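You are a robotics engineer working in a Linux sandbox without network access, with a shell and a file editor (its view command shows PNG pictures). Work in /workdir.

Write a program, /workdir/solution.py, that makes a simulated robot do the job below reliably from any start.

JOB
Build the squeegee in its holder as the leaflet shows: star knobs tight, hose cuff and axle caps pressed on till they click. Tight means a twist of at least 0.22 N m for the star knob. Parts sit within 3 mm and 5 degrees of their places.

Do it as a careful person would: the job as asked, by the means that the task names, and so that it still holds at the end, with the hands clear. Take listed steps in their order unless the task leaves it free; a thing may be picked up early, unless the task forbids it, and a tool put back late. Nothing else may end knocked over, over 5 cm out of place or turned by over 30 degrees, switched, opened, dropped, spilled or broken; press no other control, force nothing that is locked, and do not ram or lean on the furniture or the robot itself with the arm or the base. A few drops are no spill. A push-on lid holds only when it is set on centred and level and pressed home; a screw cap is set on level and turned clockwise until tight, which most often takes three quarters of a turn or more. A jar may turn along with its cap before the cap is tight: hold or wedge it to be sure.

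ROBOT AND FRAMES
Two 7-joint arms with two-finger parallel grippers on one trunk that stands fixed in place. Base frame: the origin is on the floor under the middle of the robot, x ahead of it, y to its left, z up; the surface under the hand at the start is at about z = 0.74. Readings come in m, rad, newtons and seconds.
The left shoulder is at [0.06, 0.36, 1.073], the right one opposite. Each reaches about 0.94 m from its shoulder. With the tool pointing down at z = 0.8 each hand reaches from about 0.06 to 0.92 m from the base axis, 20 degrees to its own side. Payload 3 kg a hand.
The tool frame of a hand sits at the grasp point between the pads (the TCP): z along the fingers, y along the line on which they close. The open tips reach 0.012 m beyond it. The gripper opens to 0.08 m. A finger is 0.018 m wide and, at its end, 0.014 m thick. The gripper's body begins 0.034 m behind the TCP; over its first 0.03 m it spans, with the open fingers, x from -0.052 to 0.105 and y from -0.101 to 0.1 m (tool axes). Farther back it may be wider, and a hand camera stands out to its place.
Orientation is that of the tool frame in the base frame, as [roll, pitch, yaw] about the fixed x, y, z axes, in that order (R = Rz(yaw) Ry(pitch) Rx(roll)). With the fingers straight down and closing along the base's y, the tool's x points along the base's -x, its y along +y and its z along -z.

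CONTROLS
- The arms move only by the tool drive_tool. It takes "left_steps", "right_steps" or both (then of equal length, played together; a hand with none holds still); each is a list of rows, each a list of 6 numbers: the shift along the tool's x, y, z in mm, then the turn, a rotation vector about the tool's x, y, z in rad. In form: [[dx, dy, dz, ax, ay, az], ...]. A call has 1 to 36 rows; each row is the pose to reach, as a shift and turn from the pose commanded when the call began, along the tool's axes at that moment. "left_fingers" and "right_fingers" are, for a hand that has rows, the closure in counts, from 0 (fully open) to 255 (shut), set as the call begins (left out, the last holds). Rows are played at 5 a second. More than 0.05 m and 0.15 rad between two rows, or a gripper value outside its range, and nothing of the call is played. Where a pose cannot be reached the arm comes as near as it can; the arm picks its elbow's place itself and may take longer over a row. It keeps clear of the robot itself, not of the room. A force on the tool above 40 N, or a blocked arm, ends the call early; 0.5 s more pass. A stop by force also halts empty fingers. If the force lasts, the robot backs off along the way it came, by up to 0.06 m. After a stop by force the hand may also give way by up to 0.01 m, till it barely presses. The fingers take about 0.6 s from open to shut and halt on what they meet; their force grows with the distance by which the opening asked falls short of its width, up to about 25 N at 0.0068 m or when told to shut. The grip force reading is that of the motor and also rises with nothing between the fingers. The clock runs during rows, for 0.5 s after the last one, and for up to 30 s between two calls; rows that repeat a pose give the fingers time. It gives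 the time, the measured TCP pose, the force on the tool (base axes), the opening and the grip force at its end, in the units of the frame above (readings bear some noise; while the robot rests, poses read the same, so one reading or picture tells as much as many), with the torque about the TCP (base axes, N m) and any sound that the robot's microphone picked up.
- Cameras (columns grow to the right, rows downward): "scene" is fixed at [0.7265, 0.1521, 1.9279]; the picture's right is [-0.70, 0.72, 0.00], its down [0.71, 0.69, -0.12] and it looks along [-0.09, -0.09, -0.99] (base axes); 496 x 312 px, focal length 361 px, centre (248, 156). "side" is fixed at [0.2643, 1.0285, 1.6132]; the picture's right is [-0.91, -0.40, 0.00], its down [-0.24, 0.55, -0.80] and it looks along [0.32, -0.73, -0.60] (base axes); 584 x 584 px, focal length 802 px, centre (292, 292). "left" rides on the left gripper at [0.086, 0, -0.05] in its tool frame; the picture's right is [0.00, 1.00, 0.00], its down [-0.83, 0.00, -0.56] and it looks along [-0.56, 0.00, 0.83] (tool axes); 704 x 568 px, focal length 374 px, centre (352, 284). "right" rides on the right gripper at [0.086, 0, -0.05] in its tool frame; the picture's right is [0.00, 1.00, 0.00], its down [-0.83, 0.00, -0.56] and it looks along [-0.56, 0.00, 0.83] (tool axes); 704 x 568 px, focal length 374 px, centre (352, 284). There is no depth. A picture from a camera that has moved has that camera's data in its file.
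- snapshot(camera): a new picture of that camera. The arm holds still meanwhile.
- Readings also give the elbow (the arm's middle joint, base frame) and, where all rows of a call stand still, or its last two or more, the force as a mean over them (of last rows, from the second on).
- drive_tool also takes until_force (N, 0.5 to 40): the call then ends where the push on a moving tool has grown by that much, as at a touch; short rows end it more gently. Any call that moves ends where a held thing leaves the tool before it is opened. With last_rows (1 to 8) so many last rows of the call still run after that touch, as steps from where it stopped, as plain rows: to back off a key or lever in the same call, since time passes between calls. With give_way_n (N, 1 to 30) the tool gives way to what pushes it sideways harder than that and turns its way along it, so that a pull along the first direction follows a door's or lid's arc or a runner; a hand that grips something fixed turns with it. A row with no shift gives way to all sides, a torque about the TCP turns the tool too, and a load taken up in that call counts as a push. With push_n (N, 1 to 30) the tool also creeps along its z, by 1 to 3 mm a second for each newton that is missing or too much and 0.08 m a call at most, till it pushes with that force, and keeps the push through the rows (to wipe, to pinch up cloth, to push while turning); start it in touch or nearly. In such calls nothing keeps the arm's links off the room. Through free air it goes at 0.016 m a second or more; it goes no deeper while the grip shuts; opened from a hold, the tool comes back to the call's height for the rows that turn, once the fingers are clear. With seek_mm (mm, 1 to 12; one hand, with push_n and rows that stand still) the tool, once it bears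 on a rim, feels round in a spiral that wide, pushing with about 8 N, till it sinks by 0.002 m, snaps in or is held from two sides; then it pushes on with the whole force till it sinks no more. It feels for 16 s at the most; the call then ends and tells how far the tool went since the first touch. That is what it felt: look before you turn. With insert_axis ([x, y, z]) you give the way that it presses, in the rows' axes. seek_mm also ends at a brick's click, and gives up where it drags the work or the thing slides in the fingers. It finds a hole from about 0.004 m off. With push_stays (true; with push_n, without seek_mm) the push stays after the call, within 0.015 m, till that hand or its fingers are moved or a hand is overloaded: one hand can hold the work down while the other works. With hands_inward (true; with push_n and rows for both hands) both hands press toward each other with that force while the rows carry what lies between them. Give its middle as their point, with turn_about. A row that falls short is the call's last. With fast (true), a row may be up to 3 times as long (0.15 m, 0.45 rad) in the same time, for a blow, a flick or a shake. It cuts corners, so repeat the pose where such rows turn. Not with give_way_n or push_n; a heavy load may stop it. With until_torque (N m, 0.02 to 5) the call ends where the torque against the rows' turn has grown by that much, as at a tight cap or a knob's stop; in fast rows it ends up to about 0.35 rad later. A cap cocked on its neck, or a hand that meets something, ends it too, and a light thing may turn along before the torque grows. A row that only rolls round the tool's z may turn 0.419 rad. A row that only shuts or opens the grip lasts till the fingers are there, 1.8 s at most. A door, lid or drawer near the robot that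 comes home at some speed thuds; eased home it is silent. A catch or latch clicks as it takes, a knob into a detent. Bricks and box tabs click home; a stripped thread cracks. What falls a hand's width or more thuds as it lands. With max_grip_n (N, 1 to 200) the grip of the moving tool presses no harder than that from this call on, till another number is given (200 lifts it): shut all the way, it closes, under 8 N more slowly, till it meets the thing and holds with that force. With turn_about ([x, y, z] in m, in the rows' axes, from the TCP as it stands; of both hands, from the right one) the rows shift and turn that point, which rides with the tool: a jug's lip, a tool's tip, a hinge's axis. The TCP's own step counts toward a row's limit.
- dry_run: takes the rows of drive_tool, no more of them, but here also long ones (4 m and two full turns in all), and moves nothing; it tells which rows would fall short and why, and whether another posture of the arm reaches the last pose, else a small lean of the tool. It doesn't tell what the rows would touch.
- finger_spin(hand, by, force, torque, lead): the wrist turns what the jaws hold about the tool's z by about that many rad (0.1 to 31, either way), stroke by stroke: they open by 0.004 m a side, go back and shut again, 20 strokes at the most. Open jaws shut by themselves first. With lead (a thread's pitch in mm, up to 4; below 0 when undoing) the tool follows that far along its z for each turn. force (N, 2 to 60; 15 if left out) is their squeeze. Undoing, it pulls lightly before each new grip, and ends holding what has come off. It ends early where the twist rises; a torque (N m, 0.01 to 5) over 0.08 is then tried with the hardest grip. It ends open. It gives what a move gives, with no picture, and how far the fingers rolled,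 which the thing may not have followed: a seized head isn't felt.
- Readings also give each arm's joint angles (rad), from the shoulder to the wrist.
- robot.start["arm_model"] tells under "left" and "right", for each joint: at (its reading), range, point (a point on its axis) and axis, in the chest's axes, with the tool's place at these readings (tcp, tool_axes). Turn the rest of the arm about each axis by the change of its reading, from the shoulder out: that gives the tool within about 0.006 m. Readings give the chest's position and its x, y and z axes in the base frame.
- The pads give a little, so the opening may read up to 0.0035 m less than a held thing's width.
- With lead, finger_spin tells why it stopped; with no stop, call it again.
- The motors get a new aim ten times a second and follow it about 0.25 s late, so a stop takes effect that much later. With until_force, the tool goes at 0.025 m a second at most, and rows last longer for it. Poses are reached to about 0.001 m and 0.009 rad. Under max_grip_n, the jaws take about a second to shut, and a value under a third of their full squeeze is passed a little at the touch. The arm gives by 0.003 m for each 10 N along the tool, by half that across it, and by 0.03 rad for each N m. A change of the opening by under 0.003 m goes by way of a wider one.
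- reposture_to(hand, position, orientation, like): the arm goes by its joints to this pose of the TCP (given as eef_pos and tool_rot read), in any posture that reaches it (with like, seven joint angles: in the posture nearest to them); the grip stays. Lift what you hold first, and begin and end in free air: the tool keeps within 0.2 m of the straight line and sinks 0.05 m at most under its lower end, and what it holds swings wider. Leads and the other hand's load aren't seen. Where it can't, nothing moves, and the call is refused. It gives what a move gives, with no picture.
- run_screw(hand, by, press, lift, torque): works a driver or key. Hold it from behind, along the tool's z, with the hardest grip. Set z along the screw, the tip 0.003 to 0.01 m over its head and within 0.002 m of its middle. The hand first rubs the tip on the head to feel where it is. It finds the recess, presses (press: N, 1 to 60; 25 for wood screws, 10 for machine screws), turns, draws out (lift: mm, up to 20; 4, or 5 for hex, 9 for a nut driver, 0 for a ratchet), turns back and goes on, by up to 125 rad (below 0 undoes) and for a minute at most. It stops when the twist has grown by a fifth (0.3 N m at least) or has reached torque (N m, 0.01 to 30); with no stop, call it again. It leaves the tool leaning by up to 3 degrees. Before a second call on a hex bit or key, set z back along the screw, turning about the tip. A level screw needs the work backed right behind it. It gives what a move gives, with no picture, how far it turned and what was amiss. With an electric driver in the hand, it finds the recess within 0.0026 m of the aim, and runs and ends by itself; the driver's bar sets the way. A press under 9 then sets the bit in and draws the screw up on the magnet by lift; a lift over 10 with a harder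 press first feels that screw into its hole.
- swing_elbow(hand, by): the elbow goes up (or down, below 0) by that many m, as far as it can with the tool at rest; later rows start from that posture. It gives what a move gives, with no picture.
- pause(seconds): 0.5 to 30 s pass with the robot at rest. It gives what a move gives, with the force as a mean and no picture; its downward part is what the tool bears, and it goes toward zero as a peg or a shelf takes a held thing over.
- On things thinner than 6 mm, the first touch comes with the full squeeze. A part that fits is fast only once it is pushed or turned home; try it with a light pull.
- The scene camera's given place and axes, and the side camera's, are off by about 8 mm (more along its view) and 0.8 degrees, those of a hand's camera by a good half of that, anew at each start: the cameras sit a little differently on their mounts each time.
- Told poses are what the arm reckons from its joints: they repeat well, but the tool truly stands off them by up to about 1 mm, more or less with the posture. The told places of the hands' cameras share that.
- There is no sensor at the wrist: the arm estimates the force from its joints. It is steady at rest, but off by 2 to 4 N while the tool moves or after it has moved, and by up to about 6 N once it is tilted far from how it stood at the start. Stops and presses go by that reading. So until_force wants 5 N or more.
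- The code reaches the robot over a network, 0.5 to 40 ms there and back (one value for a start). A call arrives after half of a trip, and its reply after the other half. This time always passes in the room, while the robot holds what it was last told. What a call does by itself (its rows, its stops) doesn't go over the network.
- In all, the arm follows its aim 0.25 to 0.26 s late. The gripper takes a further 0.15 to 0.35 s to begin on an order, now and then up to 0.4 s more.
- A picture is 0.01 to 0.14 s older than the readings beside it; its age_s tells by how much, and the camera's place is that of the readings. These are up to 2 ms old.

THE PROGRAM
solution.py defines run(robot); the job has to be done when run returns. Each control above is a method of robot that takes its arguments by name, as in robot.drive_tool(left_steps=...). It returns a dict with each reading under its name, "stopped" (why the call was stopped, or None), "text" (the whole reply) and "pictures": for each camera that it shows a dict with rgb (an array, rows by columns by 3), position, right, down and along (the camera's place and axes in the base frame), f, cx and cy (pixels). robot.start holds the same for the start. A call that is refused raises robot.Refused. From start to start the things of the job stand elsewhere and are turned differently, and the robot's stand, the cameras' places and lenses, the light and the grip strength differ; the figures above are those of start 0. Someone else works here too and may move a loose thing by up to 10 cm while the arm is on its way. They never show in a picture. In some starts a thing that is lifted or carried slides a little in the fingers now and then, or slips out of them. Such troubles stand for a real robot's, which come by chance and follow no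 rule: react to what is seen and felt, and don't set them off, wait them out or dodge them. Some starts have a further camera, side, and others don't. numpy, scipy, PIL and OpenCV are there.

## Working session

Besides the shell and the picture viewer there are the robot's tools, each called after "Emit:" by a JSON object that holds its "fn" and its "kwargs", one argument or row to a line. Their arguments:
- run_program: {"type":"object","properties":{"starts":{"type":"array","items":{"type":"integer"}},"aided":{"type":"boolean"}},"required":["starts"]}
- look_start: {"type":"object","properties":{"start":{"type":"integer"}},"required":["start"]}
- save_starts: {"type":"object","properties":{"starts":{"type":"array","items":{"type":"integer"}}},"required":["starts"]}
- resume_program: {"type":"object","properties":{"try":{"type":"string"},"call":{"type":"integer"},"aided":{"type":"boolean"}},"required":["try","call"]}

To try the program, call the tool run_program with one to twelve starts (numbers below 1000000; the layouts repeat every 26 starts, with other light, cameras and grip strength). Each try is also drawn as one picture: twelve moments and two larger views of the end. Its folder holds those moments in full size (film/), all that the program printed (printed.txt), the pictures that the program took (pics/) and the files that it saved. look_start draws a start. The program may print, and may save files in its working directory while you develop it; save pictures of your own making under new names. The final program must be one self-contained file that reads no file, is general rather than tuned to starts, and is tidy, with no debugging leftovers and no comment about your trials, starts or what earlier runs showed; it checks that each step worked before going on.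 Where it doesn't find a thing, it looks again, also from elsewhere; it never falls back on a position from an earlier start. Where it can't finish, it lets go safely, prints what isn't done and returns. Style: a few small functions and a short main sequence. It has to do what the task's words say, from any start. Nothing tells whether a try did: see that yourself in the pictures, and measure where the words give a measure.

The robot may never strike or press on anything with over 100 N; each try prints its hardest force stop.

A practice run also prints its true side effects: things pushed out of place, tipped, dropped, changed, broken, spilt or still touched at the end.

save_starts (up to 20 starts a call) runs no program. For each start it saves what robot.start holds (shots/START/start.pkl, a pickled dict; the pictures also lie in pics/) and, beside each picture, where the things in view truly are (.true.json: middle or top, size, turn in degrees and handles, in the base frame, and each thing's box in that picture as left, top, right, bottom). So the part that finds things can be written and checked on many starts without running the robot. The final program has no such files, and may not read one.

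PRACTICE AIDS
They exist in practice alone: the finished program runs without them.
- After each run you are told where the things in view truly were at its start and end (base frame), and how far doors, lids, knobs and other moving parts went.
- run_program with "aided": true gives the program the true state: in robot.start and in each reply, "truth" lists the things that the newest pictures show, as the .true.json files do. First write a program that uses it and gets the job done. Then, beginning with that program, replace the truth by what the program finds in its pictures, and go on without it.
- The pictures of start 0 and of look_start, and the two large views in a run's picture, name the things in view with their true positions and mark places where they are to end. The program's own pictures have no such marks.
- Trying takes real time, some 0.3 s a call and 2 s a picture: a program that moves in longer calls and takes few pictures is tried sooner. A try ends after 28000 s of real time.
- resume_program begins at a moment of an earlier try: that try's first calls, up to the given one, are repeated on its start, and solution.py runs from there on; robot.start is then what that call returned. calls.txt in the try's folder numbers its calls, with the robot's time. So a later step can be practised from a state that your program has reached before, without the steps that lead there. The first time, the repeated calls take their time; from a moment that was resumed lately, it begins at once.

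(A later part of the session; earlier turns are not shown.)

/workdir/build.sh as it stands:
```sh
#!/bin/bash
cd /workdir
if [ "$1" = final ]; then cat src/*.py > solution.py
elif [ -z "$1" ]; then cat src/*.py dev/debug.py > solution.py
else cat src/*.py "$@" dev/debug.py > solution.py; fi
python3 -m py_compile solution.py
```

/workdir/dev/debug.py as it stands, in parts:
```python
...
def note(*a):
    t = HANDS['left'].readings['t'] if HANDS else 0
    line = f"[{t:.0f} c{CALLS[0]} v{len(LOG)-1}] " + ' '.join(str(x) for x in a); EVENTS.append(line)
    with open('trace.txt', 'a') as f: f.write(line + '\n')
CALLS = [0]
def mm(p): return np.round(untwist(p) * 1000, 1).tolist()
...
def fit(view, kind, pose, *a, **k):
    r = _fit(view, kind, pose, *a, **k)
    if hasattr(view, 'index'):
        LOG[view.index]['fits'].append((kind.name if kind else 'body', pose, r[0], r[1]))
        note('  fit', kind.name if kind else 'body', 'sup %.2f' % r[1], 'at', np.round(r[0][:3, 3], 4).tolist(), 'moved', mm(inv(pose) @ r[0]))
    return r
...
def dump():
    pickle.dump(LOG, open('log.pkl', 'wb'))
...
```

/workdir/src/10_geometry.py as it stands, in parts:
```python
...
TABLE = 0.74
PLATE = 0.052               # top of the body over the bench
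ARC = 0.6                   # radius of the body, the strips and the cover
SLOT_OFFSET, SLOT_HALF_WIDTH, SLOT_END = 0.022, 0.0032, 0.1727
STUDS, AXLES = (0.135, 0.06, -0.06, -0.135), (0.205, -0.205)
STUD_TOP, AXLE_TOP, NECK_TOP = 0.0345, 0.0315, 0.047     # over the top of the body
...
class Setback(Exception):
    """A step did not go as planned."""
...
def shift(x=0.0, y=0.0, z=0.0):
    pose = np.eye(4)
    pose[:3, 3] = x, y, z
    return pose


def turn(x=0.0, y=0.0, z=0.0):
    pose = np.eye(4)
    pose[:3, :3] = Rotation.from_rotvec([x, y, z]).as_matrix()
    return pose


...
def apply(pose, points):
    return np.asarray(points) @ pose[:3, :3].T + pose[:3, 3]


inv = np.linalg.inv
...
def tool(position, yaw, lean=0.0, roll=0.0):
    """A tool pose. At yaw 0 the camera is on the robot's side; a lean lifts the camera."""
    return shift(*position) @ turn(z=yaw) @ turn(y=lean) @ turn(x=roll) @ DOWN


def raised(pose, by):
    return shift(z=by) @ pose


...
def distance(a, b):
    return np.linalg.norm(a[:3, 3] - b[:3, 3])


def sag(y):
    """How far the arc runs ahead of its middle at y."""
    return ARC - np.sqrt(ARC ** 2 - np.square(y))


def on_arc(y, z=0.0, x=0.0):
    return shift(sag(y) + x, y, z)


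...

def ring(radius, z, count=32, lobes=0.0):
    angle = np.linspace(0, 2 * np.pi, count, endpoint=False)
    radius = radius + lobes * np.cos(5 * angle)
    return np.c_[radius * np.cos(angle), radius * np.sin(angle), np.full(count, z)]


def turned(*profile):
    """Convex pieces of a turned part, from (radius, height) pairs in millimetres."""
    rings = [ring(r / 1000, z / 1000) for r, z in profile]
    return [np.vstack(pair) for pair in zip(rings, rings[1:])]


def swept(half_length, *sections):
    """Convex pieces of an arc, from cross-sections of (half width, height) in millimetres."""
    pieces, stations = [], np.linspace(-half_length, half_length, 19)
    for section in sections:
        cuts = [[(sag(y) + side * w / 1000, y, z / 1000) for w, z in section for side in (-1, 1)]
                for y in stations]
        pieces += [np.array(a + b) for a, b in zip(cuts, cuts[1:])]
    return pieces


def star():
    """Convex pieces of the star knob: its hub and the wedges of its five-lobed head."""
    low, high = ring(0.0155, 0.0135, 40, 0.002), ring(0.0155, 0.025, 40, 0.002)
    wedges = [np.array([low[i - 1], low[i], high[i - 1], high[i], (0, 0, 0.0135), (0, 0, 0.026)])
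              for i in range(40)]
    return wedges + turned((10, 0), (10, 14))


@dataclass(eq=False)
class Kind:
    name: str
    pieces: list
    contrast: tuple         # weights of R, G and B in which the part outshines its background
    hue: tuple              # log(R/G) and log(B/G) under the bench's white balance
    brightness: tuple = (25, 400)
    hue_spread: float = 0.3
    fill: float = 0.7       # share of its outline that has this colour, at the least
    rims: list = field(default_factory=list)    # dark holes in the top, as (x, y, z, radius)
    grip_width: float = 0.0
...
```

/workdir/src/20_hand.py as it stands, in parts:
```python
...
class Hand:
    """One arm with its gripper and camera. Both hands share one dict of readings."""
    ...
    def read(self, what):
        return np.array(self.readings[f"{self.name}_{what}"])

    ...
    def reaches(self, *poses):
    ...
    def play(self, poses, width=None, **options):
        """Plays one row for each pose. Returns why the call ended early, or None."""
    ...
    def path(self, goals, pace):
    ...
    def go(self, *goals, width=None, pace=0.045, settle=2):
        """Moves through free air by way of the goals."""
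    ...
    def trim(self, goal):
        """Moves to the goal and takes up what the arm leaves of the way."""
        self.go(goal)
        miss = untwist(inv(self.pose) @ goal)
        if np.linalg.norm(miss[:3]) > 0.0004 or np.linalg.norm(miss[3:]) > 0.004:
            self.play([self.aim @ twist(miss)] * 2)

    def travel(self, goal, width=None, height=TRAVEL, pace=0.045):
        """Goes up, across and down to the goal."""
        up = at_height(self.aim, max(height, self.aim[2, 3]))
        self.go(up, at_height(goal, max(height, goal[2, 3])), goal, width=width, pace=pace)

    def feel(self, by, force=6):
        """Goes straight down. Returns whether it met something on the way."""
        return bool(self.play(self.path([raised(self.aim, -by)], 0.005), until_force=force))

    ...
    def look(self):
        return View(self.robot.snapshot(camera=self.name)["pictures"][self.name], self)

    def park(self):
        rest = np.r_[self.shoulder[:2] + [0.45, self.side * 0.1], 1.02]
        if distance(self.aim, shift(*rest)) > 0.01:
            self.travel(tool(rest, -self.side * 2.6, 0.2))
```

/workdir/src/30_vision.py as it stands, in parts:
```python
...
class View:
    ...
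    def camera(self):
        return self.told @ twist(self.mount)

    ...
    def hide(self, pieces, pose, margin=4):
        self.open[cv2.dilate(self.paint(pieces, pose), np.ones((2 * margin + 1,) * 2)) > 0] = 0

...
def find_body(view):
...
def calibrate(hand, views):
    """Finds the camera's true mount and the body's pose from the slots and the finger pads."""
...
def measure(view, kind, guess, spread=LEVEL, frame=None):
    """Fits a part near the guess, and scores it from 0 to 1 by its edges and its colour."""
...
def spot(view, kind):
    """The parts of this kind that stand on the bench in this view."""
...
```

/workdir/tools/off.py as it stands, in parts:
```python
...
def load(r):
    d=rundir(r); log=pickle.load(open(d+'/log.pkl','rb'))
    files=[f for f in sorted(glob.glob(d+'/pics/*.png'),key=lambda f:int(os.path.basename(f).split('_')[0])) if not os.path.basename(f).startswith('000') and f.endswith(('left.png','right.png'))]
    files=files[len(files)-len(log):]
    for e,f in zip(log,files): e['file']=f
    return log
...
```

View /tmp/a.png

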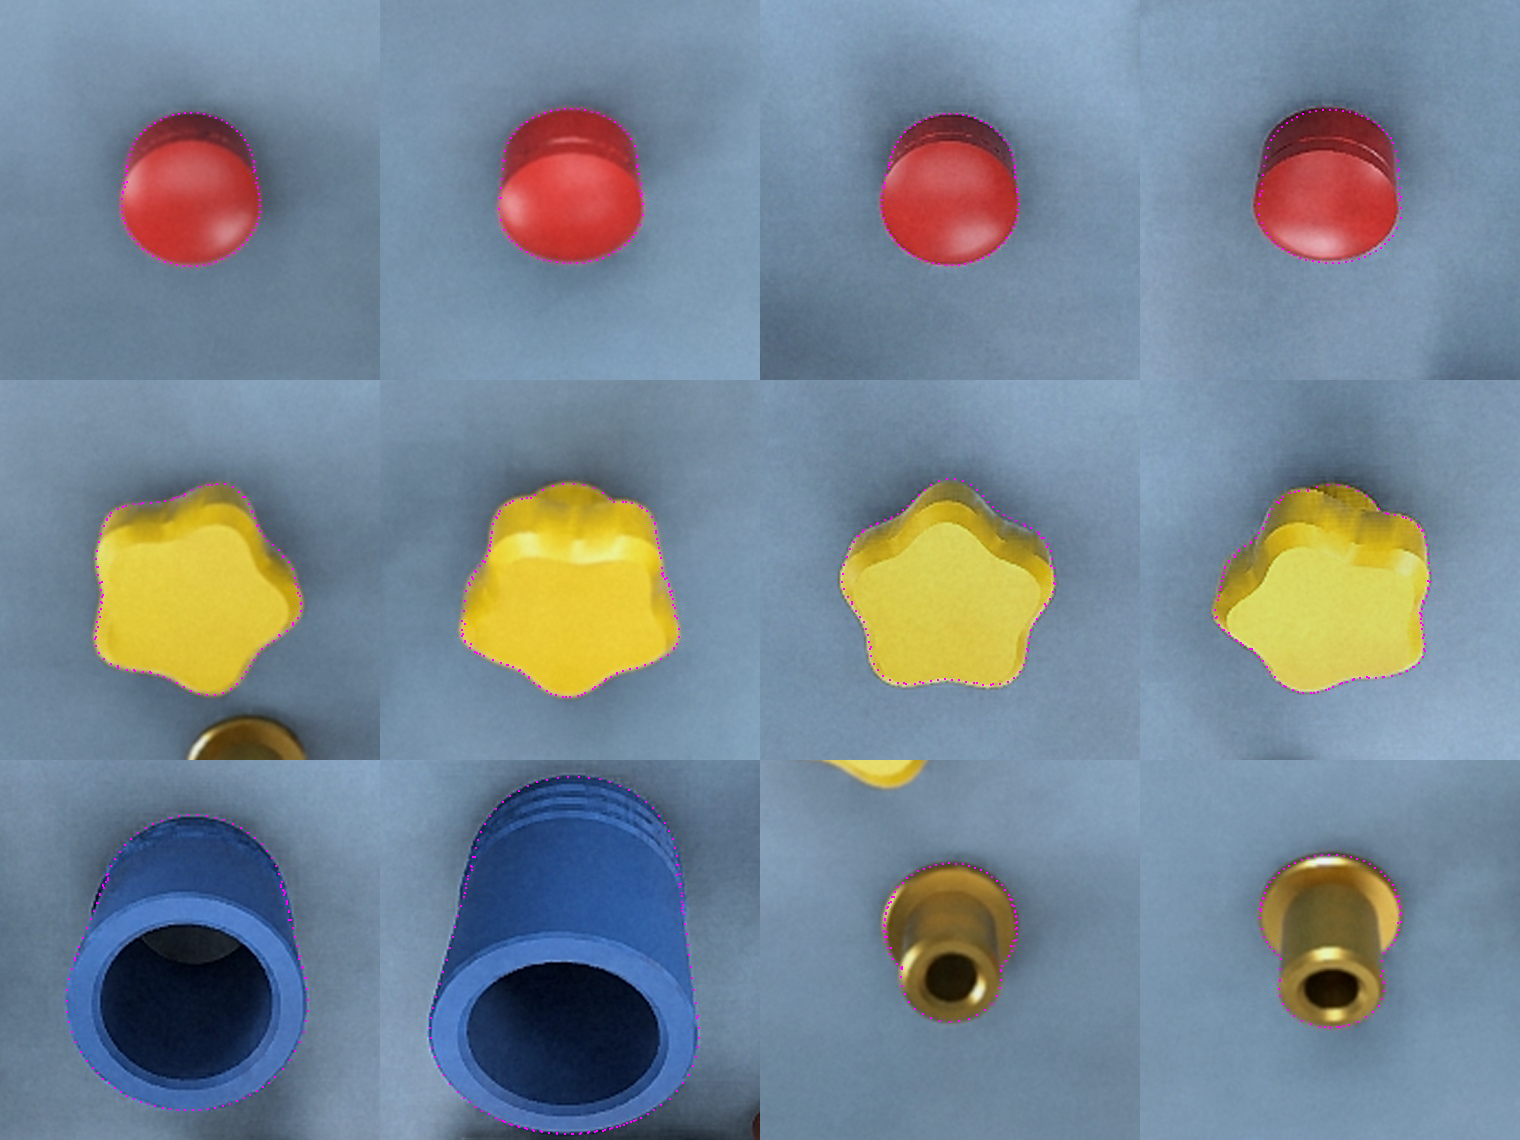

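```bash
cd /workdir && python3 - <<'E'
s=open('src/10_geometry.py').read()
i=s.index('def ring('); 
s=s[:i]+'''def ring(radius, z, count=32, lobes=0.0):
    angle = np.linspace(0, 2 * np.pi, count, endpoint=False)
    radius = radius + lobes * np.cos(5 * angle)
    return np.c_[radius * np.cos(angle), radius * np.sin(angle), np.full(count, z)]


def turned(*profile):
    """A convex turned piece, from (radius, height) pairs in millimetres."""
    return [np.vstack([ring(r / 1000, z / 1000) for r, z in profile])]


def swept(half_length, *sections):
    """Convex pieces of an arc, from cross-sections of (half width, height) in millimetres."""
    pieces, stations = [], np.linspace(-half_length, half_length, 19)
    for section in sections:
        cuts = [[(sag(y) + side * w / 1000, y, z / 1000) for w, z in section for side in (-1, 1)]
                for y in stations]
        pieces += [np.array(a + b) for a, b in zip(cuts, cuts[1:])]
    return pieces


def star():
    """Convex pieces of the star knob: its hub and the wedges of its five-lobed head."""
    rings = [ring(r / 1000, z / 1000, 40, 0.00175) for r, z in ((14.9, 13.8), (15.7, 14.7), (15.7, 24), (13.7, 26))]
    wedges = [np.array([r[j] for r in rings for j in (i - 1, i)] + [(0, 0, 0.0138), (0, 0, 0.026)])
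              for i in range(40)]
    return wedges + turned((8.2, 0), (9.2, 1), (9.2, 14))


@dataclass(eq=False)
class Kind:
    name: str
    pieces: list
    contrast: tuple         # weights of R, G and B in which the part outshines its background
    hue: tuple              # log(R/G) and log(B/G) under the bench's white balance
    grip_width: float
    grip_height: float = 0.001                  # of the fingertips over the part's foot
    brightness: tuple = (25, 400)
    hue_spread: float = 0.3
    fill: float = 0.6                           # least share of its outline that has this colour
    rims: list = field(default_factory=list)    # dark holes in the top, as (x, y, z, radius)
    squeeze: float = 200

    def __post_init__(self):
        corners = np.vstack(self.pieces)
        self.height = corners[:, 2].max()
        self.radius = np.linalg.norm(corners[:, :2], axis=1).max()


@dataclass(eq=False)
class Part:
    kind: Kind
    pose: np.ndarray
    score: float = 0.0


WARM, WHITE = (1, 0, -1), (1, 0, 0)
STRIP = swept(0.17, [(1.4, 0), (2.2, 1), (2.2, 40)], [(4.8, 40), (4.8, 48.2), (4, 49)])
PLAIN = Kind("plain rubber strip", STRIP, (1, -1, 0), (0.85, -0.05), 0.0096)
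NOTCHED = Kind("notched rubber strip", STRIP, (0, 1, -1), (0.41, -0.87), 0.0096)
COVER = Kind("clamp cover", swept(0.168, [(27.5, 0), (27.5, 9)]), (0, 0, -1), (-0.04, 0.09), 0.055,
             brightness=(40, 125), hue_spread=0.12)
WASHER = Kind("thick washer", turned((11.4, 0), (12, 0.6), (12, 7.4), (11.4, 8)), WHITE, (-0.02, 0.03), 0.024,
              brightness=(175, 400), hue_spread=0.11)
KNOB = Kind("star knob", star(), WARM, (0.08, -1.0), 0.032, 0.011, brightness=(70, 400))
GRID = Kind("debris grid", turned((11, 0), (11, 18)), WARM, (0.8, -0.75), 0.022, 0.008, fill=0.45)
SEAL = Kind("neck seal", turned((22, 0), (22.6, 0.7), (22.6, 7.3), (22, 8)), (-1, 2, -1), (-0.72, -0.32), 0.045,
            hue_spread=0.45, fill=0.45, squeeze=5)
CUFF = Kind("hose cuff", turned((18.6, 0), (19.6, 1), (19.6, 49.6), (18.6, 50.6)), (-1.4, 0, 1), (-0.7, 0.55),
            0.039, 0.028)
BUSH = Kind("flanged bush", turned((11.4, 0), (11.9, 0.5), (11.9, 2.5)) + turned((8, 2.5), (8, 19.6), (6.5, 21)),
            WARM, (0.21, -0.85), 0.016, 0.005, hue_spread=0.4)
WHEEL = Kind("bumper wheel", turned((25.5, 0), (27, 1.5), (27, 15.5), (25.5, 17)), WHITE, (-0.03, 0.04), 0.054,
             0.006, brightness=(150, 400), hue_spread=0.12, fill=0.45, rims=[(0, 0, 0.017, 0.0168)])
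CAP = Kind("axle cap", turned((10.3, 0), (11, 0.7), (11, 12.4), (7, 14.5), (1, 15.2)), (1, -1, 0), (1.2, -0.03),
           0.022, 0.002)
ROUND = (WASHER, KNOB, GRID, SEAL, CUFF, BUSH, WHEEL, CAP)

PINS, PIN_RADIUS = (0.1, -0.1), 0.0035
POSTS = [(0, 0.015, NECK_TOP), *((y, 0.004, STUD_TOP) for y in STUDS), *((y, 0.004, AXLE_TOP) for y in AXLES)]
POST_PIECES = [apply(on_arc(y), np.vstack([ring(radius, 0), ring(radius, top)])) for y, radius, top in POSTS]
BODY_PIECES = swept(0.224, [(31, -12), (31, 0)]) + swept(0.18, [(31, -52), (31, 0)]) + POST_PIECES
'''
open('src/10_geometry.py','w').write(s)
E
cat > src/40_survey.py <<'E'


# ---------------------------------------------------------------- finding things

class Job:
    """The two hands, the parts that lie loose on the bench and those that are built in."""

    def __init__(self, robot):
        readings = dict(robot.start)
        self.hands = [Hand(robot, name, readings) for name in ("left", "right")]
        self.loose = []
        self.built = []         # poses in the body's frame

    def use(self, hand):
        """Takes the other hand out of the way."""
        for other in self.hands:
            if other is not hand:
                other.park()
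        return hand

    def beside_body(self):
        """The hand on whose side the body stands."""
        return self.use(self.hands[0 if self.hands[0].body[1, 3] > -0.02 else 1])

    def look_at_bench(self, hand):
        view = hand.look()
        view.hide(BODY_PIECES, hand.body)
        for part in self.built:
            view.hide(part.kind.pieces, hand.body @ part.pose)
        return view

    def notice(self, view, kinds):
        """Brings the list of loose parts up to date with a view."""
        seen = []
        for part in sorted((part for kind in kinds for part in spot(view, kind)), key=lambda part: -part.score):
            if not any(same(part, other) for other in seen):
                seen.append(part)
        for part in seen:
            rivals = [other for other in self.loose if same(part, other)]
            if all(other.kind is part.kind or other.score < part.score for other in rivals):
                self.loose = [other for other in self.loose if other not in rivals] + [part]


def same(part, other):
    if part.kind in ROUND and other.kind in ROUND:
        return distance(part.pose, other.pose) < 0.7 * (part.kind.radius + other.kind.radius)
    return part.kind is other.kind


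def overlook(hand, spot, yaw, pitch, span):
    """The tool pose from which the camera looks at a spot from this far away."""
    pose = tool((0, 0, 0), yaw, pitch)
    sight = apply(pose, [0.086, 0, -0.05]) + span * apply(pose, [-0.38, 0, 0.925])
    return within_reach(hand, shift(*(np.asarray(spot) - sight)) @ pose)


def within_reach(hand, pose):
    for _ in range(60):
        if not hand.reaches(pose):
            pose = shift(*0.01 * (hand.shoulder - pose[:3, 3]) * [1, 1, 0]) @ pose
    return pose


def learn_body(hand):
    """Looks at the body from several sides to calibrate the hand's camera."""
    side = hand.side
    hand.travel(overlook(hand, (0.8, side * 0.08, TABLE + PLATE), -side * np.pi, 0.4, 0.3), width=0.08)
    views = [hand.look()]
    body, _ = find_body(views[0])
    for y, yaw, lean, height in ((0.05, 0, -0.3, 0.12), (0.12, np.pi / 2, 0, 0.1), (0.12, np.pi, 0.45, 0.085)):
        hand.go(within_reach(hand, tool(apply(body, [-0.02, side * y, height]), -side * yaw, lean)), settle=3)
        views.append(hand.look())
    calibrate(hand, views)


def scan(job, hand, x, y, span=0.36):
    """Looks down at a place on the bench and notes the small parts there."""
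    job.use(hand).travel(overlook(hand, (x, y, TABLE), -hand.side * np.pi, 0.4, span), width=0.08)
    job.notice(job.look_at_bench(hand), ROUND)


def survey(job):
    for hand in job.hands[::-1]:
        learn_body(job.use(hand))
        for y in (0.13, 0.45):
            scan(job, hand, 0.79, hand.side * y + 0.7 * hand.body[1, 3])


def find_arc(job, hand, kind):
    """Looks for a strip or the cover, from more than one place if need be."""
    for x, y, span in ((0.69, 0.04, 0.33), (0.74, 0.15, 0.4), (0.72, -0.08, 0.4)):
        place = (x, hand.body[1, 3] + hand.side * y, TABLE)
        hand.travel(overlook(hand, place, -hand.side * np.pi / 2, 0.4, span), width=0.08)
        for part in spot(job.look_at_bench(hand), kind):
            return part
    raise Setback(f"the {kind.name} was not found")
E
cat > src/50_arcs.py <<'E'


# ---------------------------------------------------------------- the strips and the cover

IN_FINGERS = (0.005, 0.0004, 0.003, 0.04, 0.05, 0.008)      # spread of a long part, along the tool's axes
OVER_NECK = NECK_TOP + 0.012


def arc_grip(hand, y, z, depth, lean=0.0, roll=0.0):
    """The tool's pose in an arc's frame, closing across it with the camera toward its end."""
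    y *= hand.side
    return (on_arc(y, z) @ turn(z=-np.arcsin(y / ARC)) @ turn(y=-roll)
            @ tool((0, 0, 0), -hand.side * np.pi / 2, lean) @ shift(z=-depth))


def pick_arc(job, hand, part, grip, opening, squeeze=200):
    """Looks at a long part from close by, grips it and checks the grip."""
    hand.travel(raised(part.pose @ grip, 0.07), width=0.08)
    part = measure(job.look_at_bench(hand), part.kind, part.pose)
    if part.score < 0.35:
        raise Setback(f"the {part.kind.name} is not where it was")
    hand.go(raised(part.pose @ grip, 0.025), width=opening)
    if hand.feel(0.025):
        raise Setback(f"the fingers struck the {part.kind.name}")
    hand.grip(0, squeeze)
    if not -0.004 < hand.width - part.kind.grip_width < 0.006:
        raise Setback(f"the fingers missed the {part.kind.name}")
    return inv(hand.pose) @ part.pose


def in_fingers(hand, view, kind, held, spread):
    """Measures how a part sits in the fingers."""
    part = measure(view, kind, hand.pose @ held, spread, hand.pose)
    if part.score < 0.25:
        raise Setback(f"the {kind.name} is not seen in the fingers")
    return inv(hand.pose) @ part.pose


def body_beside(view, hand, part):
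    """Measures the body again, in the view that shows the held part."""
    view.hide(part.kind.pieces, part.pose)
    pose, support = fit(view, None, hand.body, (0.001, 0.001, 0.0003, 0, 0, 0.004), reaches=(4, 2), edges=slot_edges)
    return pose if support > 0.35 else hand.body


def fit_strip(job, kind, slot):
    hand = job.beside_body()
    seat = shift(slot, 0, -0.04)
    grip, short, squeeze = arc_grip(hand, 0.098, 0.0445, 0.008), 0.001, 200
    if not hand.reaches(hand.body @ seat @ grip):
        grip, short, squeeze = arc_grip(hand, 0.098, 0.0445, 0.0092, roll=0.7), 0.016, 12
    held = pick_arc(job, hand, find_arc(job, hand, kind), grip, 0.03, squeeze)
    hand.travel(raised(hand.body @ seat @ inv(held), 0.052), height=TABLE + PLATE + OVER_NECK + 0.055, pace=0.03)
    for height in (0.046, 0.044):
        view = hand.look()
        held = in_fingers(hand, view, kind, held, IN_FINGERS)
        goal = body_beside(view, hand, Part(kind, hand.pose @ held)) @ seat
        note("held", mm(held @ grip), "off", mm(inv(goal) @ hand.pose @ held))
        hand.trim(raised(goal @ turn(x=-0.012 * hand.side) @ inv(held), height))
    down = hand.aim @ inv(hand.pose) @ goal @ inv(held)
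    if hand.play(hand.path([raised(down, 0.032), raised(down, short)], 0.004), until_force=6):
        note("stopped short", mm(inv(goal) @ hand.pose @ held))
    hand.grip(hand.width + 0.008)
    hand.go(raised(hand.aim, 0.05))
    view = hand.look()
    head = Kind(kind.name, STRIP[18:], kind.contrast, kind.hue, 0)
    part = measure(view, head, goal, (0.001, 0.002, 0.02, 0.1, 0.02, 0.004))
    note("seated", part.score, mm(inv(goal) @ part.pose))
    job.built.append(Part(kind, seat))
E
cat > dev/t3.py <<'E'


def run(robot):
    job = Job(robot)
    survey(job)
    note([(p.kind.name.split()[-1], *np.round(p.pose[:2, 3] * 1000).astype(int).tolist(), round(float(p.score), 2)) for p in job.loose])
    mark(job, 'survey')
    fit_strip(job, PLAIN, -SLOT_OFFSET)
    mark(job, 'plain')
    fit_strip(job, NOTCHED, SLOT_OFFSET)
    mark(job, 'notched')
E
cat >> dev/debug.py <<'E'
ALL_KINDS = {k.name: k for k in (PLAIN, NOTCHED, COVER) + ROUND}
def mark(job, name):
    """saves the state so that a resumed try can go on from here"""
    st = dict(hands=[{k: v for k, v in h.__dict__.items() if k not in ('robot', 'readings')} for h in job.hands],
              loose=[(p.kind.name, p.pose, p.score) for p in job.loose], built=[(p.kind.name, p.pose, p.score) for p in job.built],
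              readings={k: v for k, v in job.hands[0].readings.items() if k not in ('pictures', 'truth')}, calls=CALLS[0])
    pickle.dump(st, open(f'state_{CALLS[0]}.pkl', 'wb')); note('MARK', name, CALLS[0]); print('mark', name, CALLS[0], end='; ')
def restore(robot, path):
    st = pickle.load(open(path, 'rb')); job = Job.__new__(Job); job.hands = []
    for d in st['hands']:
        h = Hand.__new__(Hand); h.__dict__.update(d); h.robot = robot; h.readings = st['readings']; job.hands.append(h); HANDS[h.name] = h
    job.loose, job.built = ([Part(ALL_KINDS[n], p, s) for n, p, s in st[k]] for k in ('loose', 'built')); CALLS[0] = st['calls']
    return job
E
cat > tools/tr.sh <<'E'
#!/bin/bash
# tools/tr.sh RUNDIR [from-call] : compact trace
d=$(ls -d /workdir/runs/$(printf %03d $1 2>/dev/null)_* 2>/dev/null | head -1); [ -d /workdir/runs/$1 ] && d=/workdir/runs/$1
awk -v a=${2:-0} -v b=${3:-99999} '{c=substr($2,2)+0; if ($1 !~ /^\[/ || (c>=a && c<=b)) print}' $d/trace.txt | sed -e 's/np.float64//g' -e 's/, /,/g' | cut -c1-${W:-260}
E
chmod +x tools/tr.sh; ./build.sh dev/t3.py
```

```text
(no output)
```

Emit:
{"fn": "run_program", "kwargs": {
  "starts": [0,13]
}}

```text
start 0: the program ran to its end; ended at 118 s after 65 calls; force stops 0; side effects: none; picture: runs/009_start0/film.png
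truly, at the start (base frame, m): notched rubber strip middle [0.657, -0.05, 0.764], turned -90.0 degrees; plain rubber strip middle [0.597, -0.077, 0.764], turned -86.0 degrees; clamp cover middle [0.72, -0.05, 0.744], turned -90.0 degrees; thick washer middle [0.884, 0.318, 0.744], turned 49.0 degrees; thick washer middle [0.691, 0.377, 0.744], turned 38.0 degrees; thick washer middle [0.739, -0.286, 0.744], turned 111.0 degrees; thick washer middle [0.674, -0.349, 0.744], turned 84.0 degrees; flanged bush middle [0.67, 0.206, 0.75], turned 164.0 degrees; bumper wheel middle [0.689, 0.285, 0.748], turned 15.0 degrees; flanged bush middle [0.69, -0.4, 0.75], turned 142.0 degrees; bumper wheel middle [0.717, -0.593, 0.748], turned -27.0 degrees; neck seal middle [0.623, 0.431, 0.744], turned 15.0 degrees; debris grid middle [0.785, -0.259, 0.749], turned 41.0 degrees; star knob middle [0.721, 0.207, 0.753], turned -178.0 degrees; star knob middle [0.889, 0.221, 0.753], turned 33.0 degrees; star knob middle [0.765, -0.351, 0.753], turned -51.0 degrees
truly, at the end (base frame, m): notched rubber strip middle [0.839, -0.05, 0.777], turned -90.0 degrees; plain rubber strip middle [0.794, -0.065, 0.8], turned -89.0 degrees; clamp cover middle [0.72, -0.05, 0.744], turned -90.0 degrees; thick washer middle [0.884, 0.318, 0.744], turned 49.0 degrees; thick washer middle [0.691, 0.377, 0.744], turned 38.0 degrees; thick washer middle [0.739, -0.286, 0.744], turned 111.0 degrees; thick washer middle [0.674, -0.349, 0.744], turned 84.0 degrees; flanged bush middle [0.67, 0.206, 0.75], turned 164.0 degrees; bumper wheel middle [0.689, 0.285, 0.748], turned 15.0 degrees; flanged bush middle [0.69, -0.4, 0.75], turned 142.0 degrees; bumper wheel middle [0.717, -0.593, 0.748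], turned -27.0 degrees; neck seal middle [0.623, 0.431, 0.744], turned 15.0 degrees; star knob middle [0.721, 0.207, 0.753], turned -178.0 degrees; star knob middle [0.889, 0.221, 0.753], turned 33.0 degrees; star knob middle [0.765, -0.351, 0.753], turned -51.0 degrees; star knob middle [0.662, -0.473, 0.753], turned -12.0 degrees
mark survey 29; mark plain 47; mark notched 65; real s 123 cpu 14

start 13: the program ran to its end; ended at 121 s after 65 calls; force stops 0; side effects: none; picture: runs/009_start13/film.png
truly, at the start (base frame, m): notched rubber strip middle [0.707, 0.0, 0.764], turned -90.0 degrees; plain rubber strip middle [0.662, 0.0, 0.764], turned -90.0 degrees; clamp cover middle [0.788, 0.011, 0.744], turned -94.0 degrees; thick washer middle [0.847, 0.213, 0.744], turned 169.0 degrees; thick washer middle [0.727, 0.393, 0.744], turned -31.0 degrees; thick washer middle [0.866, -0.272, 0.744], turned -151.0 degrees; thick washer middle [0.827, -0.414, 0.744], turned 71.0 degrees; flanged bush middle [0.827, 0.449, 0.75], turned -114.0 degrees; bumper wheel middle [0.735, 0.265, 0.748], turned 138.0 degrees; flanged bush middle [0.696, -0.413, 0.75], turned -80.0 degrees; bumper wheel middle [0.779, -0.312, 0.748], turned -148.0 degrees; neck seal middle [0.834, 0.361, 0.744], turned 57.0 degrees; debris grid middle [0.648, -0.255, 0.749], turned 101.0 degrees; star knob middle [0.729, 0.45, 0.753], turned -43.0 degrees; star knob middle [0.653, 0.216, 0.753], turned -104.0 degrees; star knob middle [0.766, -0.204, 0.753], turned 102.0 degrees
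truly, at the end (base frame, m): notched rubber strip middle [0.889, 0.001, 0.777], turned -90.0 degrees; plain rubber strip middle [0.846, 0.001, 0.777], turned -90.0 degrees; clamp cover middle [0.788, 0.011, 0.744], turned -94.0 degrees; thick washer middle [0.847, 0.213, 0.744], turned 169.0 degrees; thick washer middle [0.727, 0.393, 0.744], turned -31.0 degrees; thick washer middle [0.866, -0.272, 0.744], turned -151.0 degrees; thick washer middle [0.827, -0.414, 0.744], turned 71.0 degrees; flanged bush middle [0.827, 0.449, 0.75], turned -114.0 degrees; bumper wheel middle [0.735, 0.265, 0.748], turned 138.0 degrees; flanged bush middle [0.696, -0.413, 0.75], turned -80.0 degrees; bumper wheel middle [0.779, -0.312, 0.748], turned -148.0 degrees; neck seal middle [0.834, 0.361, 0.744], turned 57.0 degrees; debris grid middle [0.648, -0.255, 0.749], turned 101.0 degrees; star knob middle [0.729, 0.45, 0.753], turned -43.0 degrees; star knob middle [0.653, 0.216, 0.753], turned -104.0 degrees; star knob middle [0.766, -0.204, 0.753], turned 102.0 degrees
mark survey 29; mark plain 47; mark notched 65; real s 125 cpu 14
```

```bash
cd /workdir && grep -h "\[('" runs/009_start*/trace.txt; W=230 tools/tr.sh 009_start0 30 | grep -v "fit body"; W=230 tools/tr.sh 009_start13 36 | grep -E "held|seated|stopped|grip|fit_strip [0-9]"; python3 tools/off.py runs/009_start0 3 0.75 12:18
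```

```text
[69 c29 v11] [('cuff', 839, -331, 0.93), ('bush', 688, -400, 0.84), ('cap', 645, -306, 0.81), ('wheel', 716, -593, 0.79), ('grid', 784, -260, 0.74), ('knob', 660, -474, 0.73), ('washer', 672, -349, 0.65), ('knob', 764, -351, 0.54), ('washer', 738, -287, 0.5), ('washer', 881, 319, 0.74), ('washer', 688, 378, 0.71), ('knob', 718, 208, 0.7), ('bush', 668, 208, 0.69), ('knob', 886, 223, 0.69), ('wheel', 687, 287, 0.68), ('cap', 806, 277, 0.61), ('seal', 621, 432, 0.53)]
[69 c29 v11] [('washer', 866, -271, 0.5), ('cuff', 711, -491, 0.92), ('washer', 828, -413, 0.91), ('knob', 867, -359, 0.71), ('wheel', 780, -311, 0.68), ('grid', 649, -254, 0.66), ('knob', 767, -202, 0.62), ('cap', 647, -311, 0.61), ('bush', 697, -412, 0.49), ('washer', 726, 393, 0.88), ('knob', 728, 451, 0.81), ('washer', 847, 213, 0.81), ('knob', 652, 215, 0.72), ('wheel', 734, 265, 0.69), ('cap', 736, 342, 0.68), ('seal', 834, 361, 0.65)]
[72 c30 v11] l park>travel>go 10   p [0.5096,0.4597,1.0198] miss [-0.3,-0.2,-0.2] F [0.0,0.1,1.1] T [-0.01,0.12,0.02] w 0.0799 0.1 
[76 c31 v11] r find_arc>travel>go 15 w>0.0800  p [0.6902,-0.0278,0.99] miss [0.2,-0.2,-0.4] F [-0.1,0.7,0.1] T [-0.33,-0.16,0.2] w 0.0799 0.0 
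[76 c32 v12]   fit plain rubber strip sup 0.57 at [0.5825,-0.0631,0.7399] moved [0.5,0.9,-0.1,0.0,0.0,-0.9]
[79 c33 v12] r pick_arc>travel>go 10 w>0.0800  p [0.5946,-0.1603,0.8622] miss [0.2,0.4,-0.2] F [0.5,1.1,0.7] T [-0.2,-0.06,0.13] w 0.0799 0.0 
[79 c34 v13]   fit plain rubber strip sup 0.65 at [0.5831,-0.0636,0.7397] moved [0.6,-0.5,-0.1,0.0,0.0,5.0]
[81 c35 v13] r fit_strip>pick_arc>go 4 w>0.0300  p [0.5953,-0.1613,0.8166] miss [-0.2,-0.1,-0.6] F [-0.9,0.2,0.6] T [-0.19,-0.23,0.09] w 0.0296 0.0 
[82 c36 v13] r fit_strip>pick_arc>feel 6  {'until_force': 6} p [0.5958,-0.1617,0.7924] miss [0.3,-0.5,0.2] F [0.3,1.2,1.3] T [-0.27,-0.04,0.18] w 0.0296 0.0 
[84 c37 v13] r fit_strip>pick_arc>grip 1 w>0.0000 {'max_grip_n': 200} p [0.5959,-0.1617,0.7925] miss [0.4,-0.5,0.3] F [0.1,1.1,1.8] T [-0.26,-0.06,0.15] w 0.0092 25.3 
[87 c38 v13] r fit_strip>travel>go 15   p [0.7909,-0.1492,0.8562] miss [0.1,0.0,-0.2] F [0.3,0.5,0.7] T [-0.35,-0.09,0.12] w 0.0092 25.3 
[87 c39 v14]   fit plain rubber strip sup 0.63 at [0.7824,-0.0507,0.8041] moved [-0.5,-0.0,1.0,8.6,-8.2,9.0]
[87 c39 v14] held [-0.3,0.4,0.1,7.9,-9.1,-7.4] off [0.4,-0.8,52.8,5.9,-10.7,4.3]
[88 c40 v14] r fit_strip>trim>go 3   p [0.7904,-0.1484,0.8485] miss [-0.2,0.4,-0.2] F [0.1,0.5,1.2] T [-0.34,-0.12,0.16] w 0.0092 25.0 
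[89 c41 v14] r run>fit_strip>trim 2   p [0.7911,-0.1493,0.8484] miss [0.3,-0.1,-0.4] F [0.1,0.5,0.3] T [-0.36,-0.05,0.16] w 0.0092 24.7 
[89 c42 v15]   fit plain rubber strip sup 0.57 at [0.7825,-0.0504,0.7965] moved [-0.3,-0.1,-0.8,-2.3,0.4,-0.1]
[89 c42 v15] held [-0.3,0.7,0.6,7.1,-6.9,-7.3] off [0.6,-0.4,44.8,11.9,1.4,-2.1]
[90 c43 v15] r fit_strip>trim>go 3   p [0.7907,-0.149,0.848] miss [0.0,-0.1,0.4] F [0.2,0.8,0.2] T [-0.35,-0.07,0.15] w 0.0092 24.6 
[92 c44 v15] r run>run>fit_strip 11  {'until_force': 6} p [0.7909,-0.148,0.8417] miss [0.2,0.2,36.3] F [1.3,0.7,-0.3] T [-0.24,0.11,0.19] w 0.0092 25.2 stopped in row 4 (right hand): the force on the tool changed by as much as was
[92 c44 v15] stopped short [0.3,0.3,36.9,0.0,-0.5,-0.1]
[93 c45 v15] r run>fit_strip>grip 1 w>0.0172 {'max_grip_n': 200} p [0.7909,-0.1478,0.8419] miss [0.0,0.2,0.2] F [1.1,0.4,0.5] T [-0.14,0.1,0.09] w 0.017 0.1 
[94 c46 v15] r run>fit_strip>go 4   p [0.7906,-0.1476,0.892] miss [-0.3,0.4,0.3] F [-0.2,0.6,-0.1] T [-0.15,-0.05,0.1] w 0.017 0.0 
[94 c47 v16]   fit plain rubber strip sup 0.37 at [0.7804,-0.0547,0.7685] moved [-1.6,-4.6,16.8,-123.1,-34.4,-2.4]
[94 c47 v16] seated 0.3358504184545381 [-1.6,-4.6,16.8,-123.1,-34.4,-2.4]
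[94 c47 v16] MARK plain 47
[97 c48 v16] r find_arc>travel>go 8 w>0.0800  p [0.6899,-0.0279,0.991] miss [-0.1,-0.3,0.6] F [0.0,0.7,0.6] T [-0.11,-0.09,0.1] w 0.0796 0.1 
[97 c49 v17]   fit notched rubber strip sup 0.61 at [0.6439,-0.0507,0.7399] moved [-0.1,1.3,-0.1,0.0,0.0,-1.3]
[100 c50 v17] r pick_arc>travel>go 13 w>0.0800  p [0.646,-0.1503,0.8618] miss [0.0,-0.6,0.4] F [1.2,-1.4,1.3] T [0.02,0.19,0.06] w 0.0796 0.0 
[100 c51 v18]   fit notched rubber strip sup 0.68 at [0.6445,-0.0502,0.7396] moved [0.6,0.5,-0.2,0.0,0.0,2.1]
[102 c52 v18] r fit_strip>pick_arc>go 4 w>0.0300  p [0.6465,-0.1496,0.8163] miss [-0.3,-0.4,0.2] F [1.1,-0.3,1.5] T [-0.04,0.28,0.14] w 0.0303 0.0 
[104 c53 v18] r fit_strip>pick_arc>feel 6  {'until_force': 6} p [0.6466,-0.1497,0.7921] miss [-0.2,-0.5,1.0] F [1.0,-0.5,1.2] T [-0.11,0.28,0.12] w 0.0303 0.1 
[106 c54 v18] r fit_strip>pick_arc>grip 1 w>0.0000 {'max_grip_n': 12} p [0.6467,-0.1498,0.792] miss [-0.1,-0.6,0.9] F [1.1,-0.8,0.8] T [-0.08,0.22,0.08] w 0.0119 9.9 
[110 c55 v18] r fit_strip>travel>go 15   p [0.8286,-0.1502,0.8567] miss [0.1,0.1,0.7] F [0.8,-0.9,0.9] T [-0.11,0.28,0.07] w 0.0119 10.5 
[110 c56 v19]   fit notched rubber strip sup 0.79 at [0.8268,-0.0509,0.8053] moved [0.6,-0.1,1.3,4.0,-13.8,-0.9]
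[110 c56 v19] held [-0.3,0.0,-0.1,14.7,-0.3,5.3] off [0.3,-0.2,53.7,1.0,-14.3,3.0]
[111 c57 v19] r fit_strip>trim>go 3   p [0.829,-0.1506,0.8487] miss [0.3,0.0,0.8] F [1.1,-0.7,0.1] T [-0.03,0.25,0.07] w 0.0119 10.3 
[112 c58 v19] r run>fit_strip>trim 2   p [0.829,-0.1506,0.8473] miss [0.5,0.0,0.2] F [1.1,-1.1,0.4] T [0.0,0.24,0.07] w 0.0119 11.1 
[112 c59 v20]   fit notched rubber strip sup 0.72 at [0.8264,-0.0505,0.7965] moved [-0.4,0.2,-0.4,-1.9,8.1,3.2]
[112 c59 v20] held [-0.6,-0.1,0.3,6.4,-1.9,2.5] off [-0.1,0.2,44.9,9.3,5.6,4.1]
[113 c60 v20] r fit_strip>trim>go 3   p [0.8281,-0.1513,0.8466] miss [-0.3,-0.4,0.5] F [0.7,-0.7,0.6] T [0.0,0.29,-0.06] w 0.0119 10.6 
[114 c61 v20] r run>fit_strip>trim 2   p [0.8294,-0.1507,0.8465] miss [0.7,-0.2,0.8] F [0.5,-1.5,-0.2] T [0.03,0.13,-0.04] w 0.0119 10.6 
[115 c62 v20] r run>run>fit_strip 8  {'until_force': 6} p [0.8282,-0.1498,0.8376] miss [0.4,0.3,19.1] F [0.7,-1.2,2.0] T [0.01,0.11,0.06] w 0.0116 10.8 stopped in row 5 (right hand): the force on the tool changed by as much as was
[115 c62 v20] stopped short [-1.0,0.6,34.5,2.6,3.5,6.1]
[116 c63 v20] r run>fit_strip>grip 1 w>0.0196 {'max_grip_n': 200} p [0.8288,-0.1494,0.8403] miss [0.6,0.4,2.7] F [2.4,-0.1,5.2] T [-0.09,0.16,0.01] w 0.0187 0.1 
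[118 c64 v20] r run>fit_strip>go 4   p [0.8273,-0.1501,0.8877] miss [-0.9,-0.3,0.1] F [1.2,-0.2,1.2] T [-0.1,0.25,-0.12] w 0.0197 0.1 
[118 c65 v21]   fit notched rubber strip sup 0.43 at [0.827,-0.0491,0.7481] moved [0.5,1.6,-3.5,13.6,-5.4,6.1]
[118 c65 v21] seated 0.4340659340659341 [0.5,1.6,-3.5,13.6,-5.4,6.1]
[118 c65 v21] MARK notched 65
[84 c36 v13] l fit_strip>pick_arc>grip 1 w>0.0000 {'max_grip_n': 12} p [0.6517,0.099,0.7916] miss [-0.3,0.2,0.5] F [-1.6,0.2,2.8] T [0.08,0.01,-0.08] w 0.0118 11.4 
[87 c38 v14] held [-0.4,0.3,0.2,-8.6,-0.5,-1.3] off [-0.1,0.5,52.8,-2.6,-7.9,-3.6]
[89 c41 v15] held [-0.4,0.5,0.0,-7.9,-1.6,-1.7] off [1.0,-0.9,46.5,-14.9,-2.2,9.4]
[94 c44 v15] l run>run>fit_strip 8  {'until_force': 6} p [0.8352,0.1002,0.8186] miss [-0.0,0.4,0.2] F [-0.9,0.2,2.0] T [0.07,0.22,0.04] w 0.0118 10.9 
[95 c45 v15] l run>fit_strip>grip 1 w>0.0198 {'max_grip_n': 200} p [0.8352,0.1003,0.8186] miss [-0.0,0.5,0.2] F [-0.8,0.6,1.8] T [0.0,0.15,-0.04] w 0.0198 0.1 
[96 c47 v16] seated 0.7068062827225131 [0.6,0.1,-1.4,-9.1,-3.8,-4.4]
[108 c54 v18] l fit_strip>pick_arc>grip 1 w>0.0000 {'max_grip_n': 12} p [0.6965,0.099,0.7915] miss [-0.3,0.2,0.5] F [-0.7,1.5,2.3] T [-0.02,0.23,-0.21] w 0.0118 11.3 
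[112 c56 v19] held [-0.5,0.2,-0.0,-12.6,-4.5,-1.2] off [0.0,-0.1,52.5,-1.9,-10.0,1.5]
[114 c59 v20] held [-0.4,0.2,0.2,-9.8,-4.8,-0.6] off [-0.4,0.0,45.7,-10.8,2.4,0.9]
[118 c62 v20] l run>run>fit_strip 8  {'until_force': 6} p [0.8787,0.0998,0.8192] miss [-0.4,0.4,0.1] F [-1.0,0.6,2.3] T [0.14,0.19,-0.09] w 0.0118 11.4 
[120 c63 v20] l run>fit_strip>grip 1 w>0.0198 {'max_grip_n': 200} p [0.8789,0.0998,0.8196] miss [-0.2,0.4,0.5] F [-0.3,0.7,2.3] T [-0.06,0.21,-0.11] w 0.0198 0.1 
[121 c65 v21] seated 0.707438849554491 [0.1,-0.4,-1.8,-10.4,1.6,-3.0]
```

View /tmp/a.png

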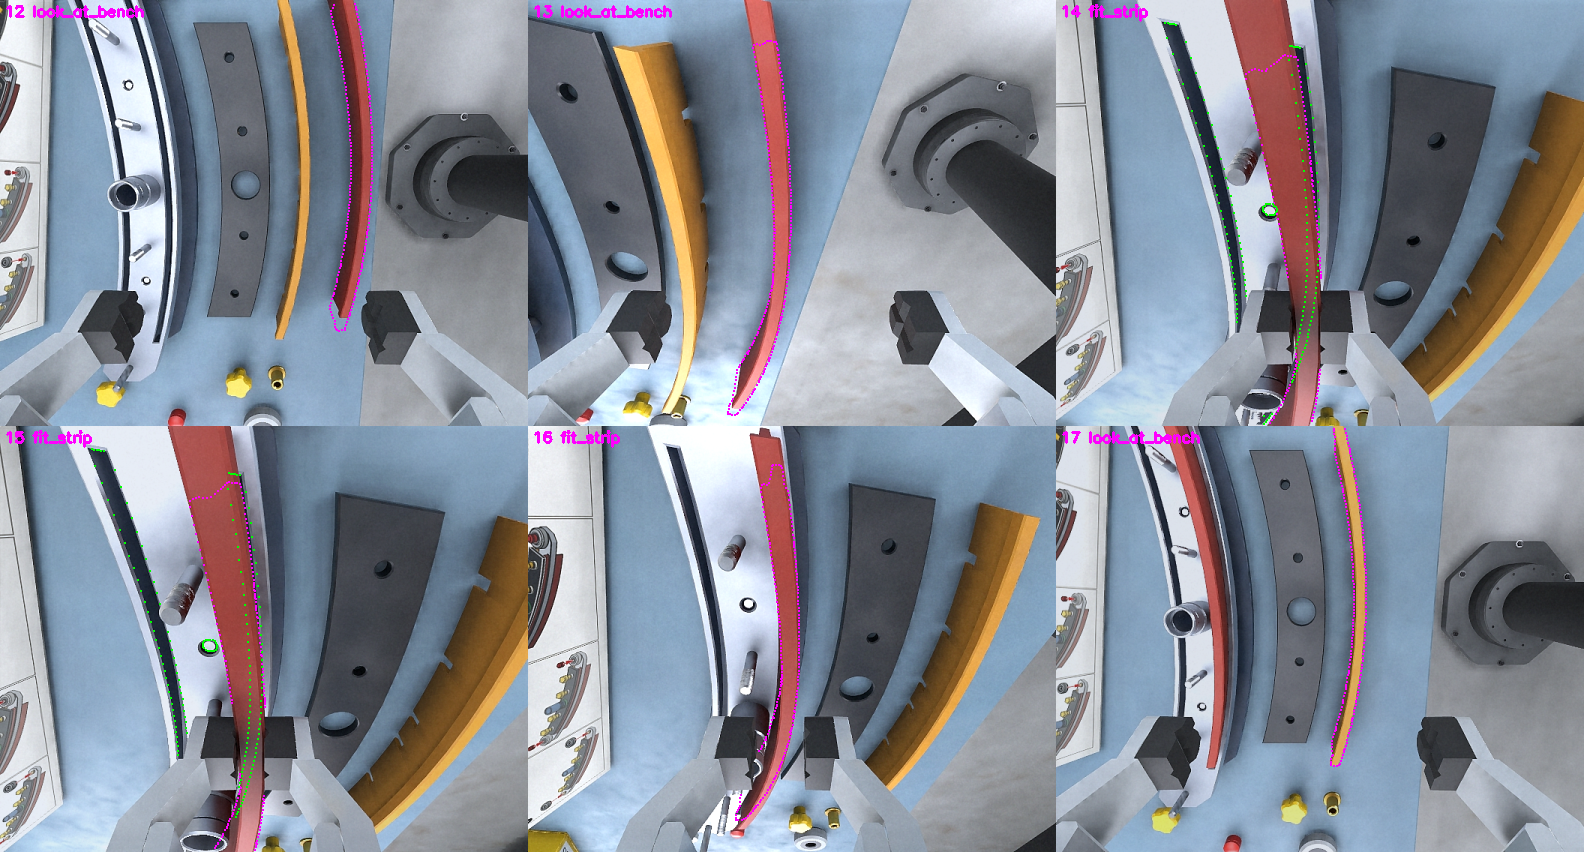

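```bash
cd /workdir && cat > /tmp/c.py <<'E'
import sys; sys.path.insert(0,'/workdir/tools')
from off import *
st=pickle.load(open('shots/0/start.pkl','rb'))
class R: start=st
rd=dict(st); L=Hand(R,'left',rd)
for x in (.8046,.8546):
  for y in (0,.05,.15):
    out=[]
    for s in (0,.03,.06,.098):
      row=[]
      for lean in (0,-.15,-.3):
        for tilt in np.arange(0,.7,.02):
            g=arc_grip(L,s,.001+.012*np.cos(lean)+.009*abs(np.sin(lean)),0,lean)
            if L.reaches(shift(x,y,.792+(.009 if tilt<.05 else .033))@turn(y=-tilt)@g): break
        row.append('%.2f'%tilt)
      out.append('/'.join(row))
    print(x,y,out)
import collections
c=collections.Counter()
E
python3 /tmp/c.py
```

```text
0.8046 0 ['0.16/0.08/0.04', '0.08/0.04/0.00', '0.04/0.00/0.00', '0.00/0.00/0.00']
0.8046 0.05 ['0.04/0.00/0.00', '0.00/0.00/0.00', '0.00/0.00/0.00', '0.00/0.00/0.00']
0.8046 0.15 ['0.00/0.00/0.00', '0.00/0.00/0.00', '0.00/0.00/0.00', '0.00/0.00/0.00']
0.8546 0 ['0.44/0.36/0.30', '0.36/0.30/0.26', '0.28/0.24/0.22', '0.24/0.22/0.20']
0.8546 0.05 ['0.30/0.24/0.20', '0.24/0.20/0.16', '0.20/0.16/0.14', '0.16/0.14/0.14']
0.8546 0.15 ['0.12/0.08/0.06', '0.08/0.06/0.06', '0.06/0.06/0.06', '0.06/0.06/0.08']
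```

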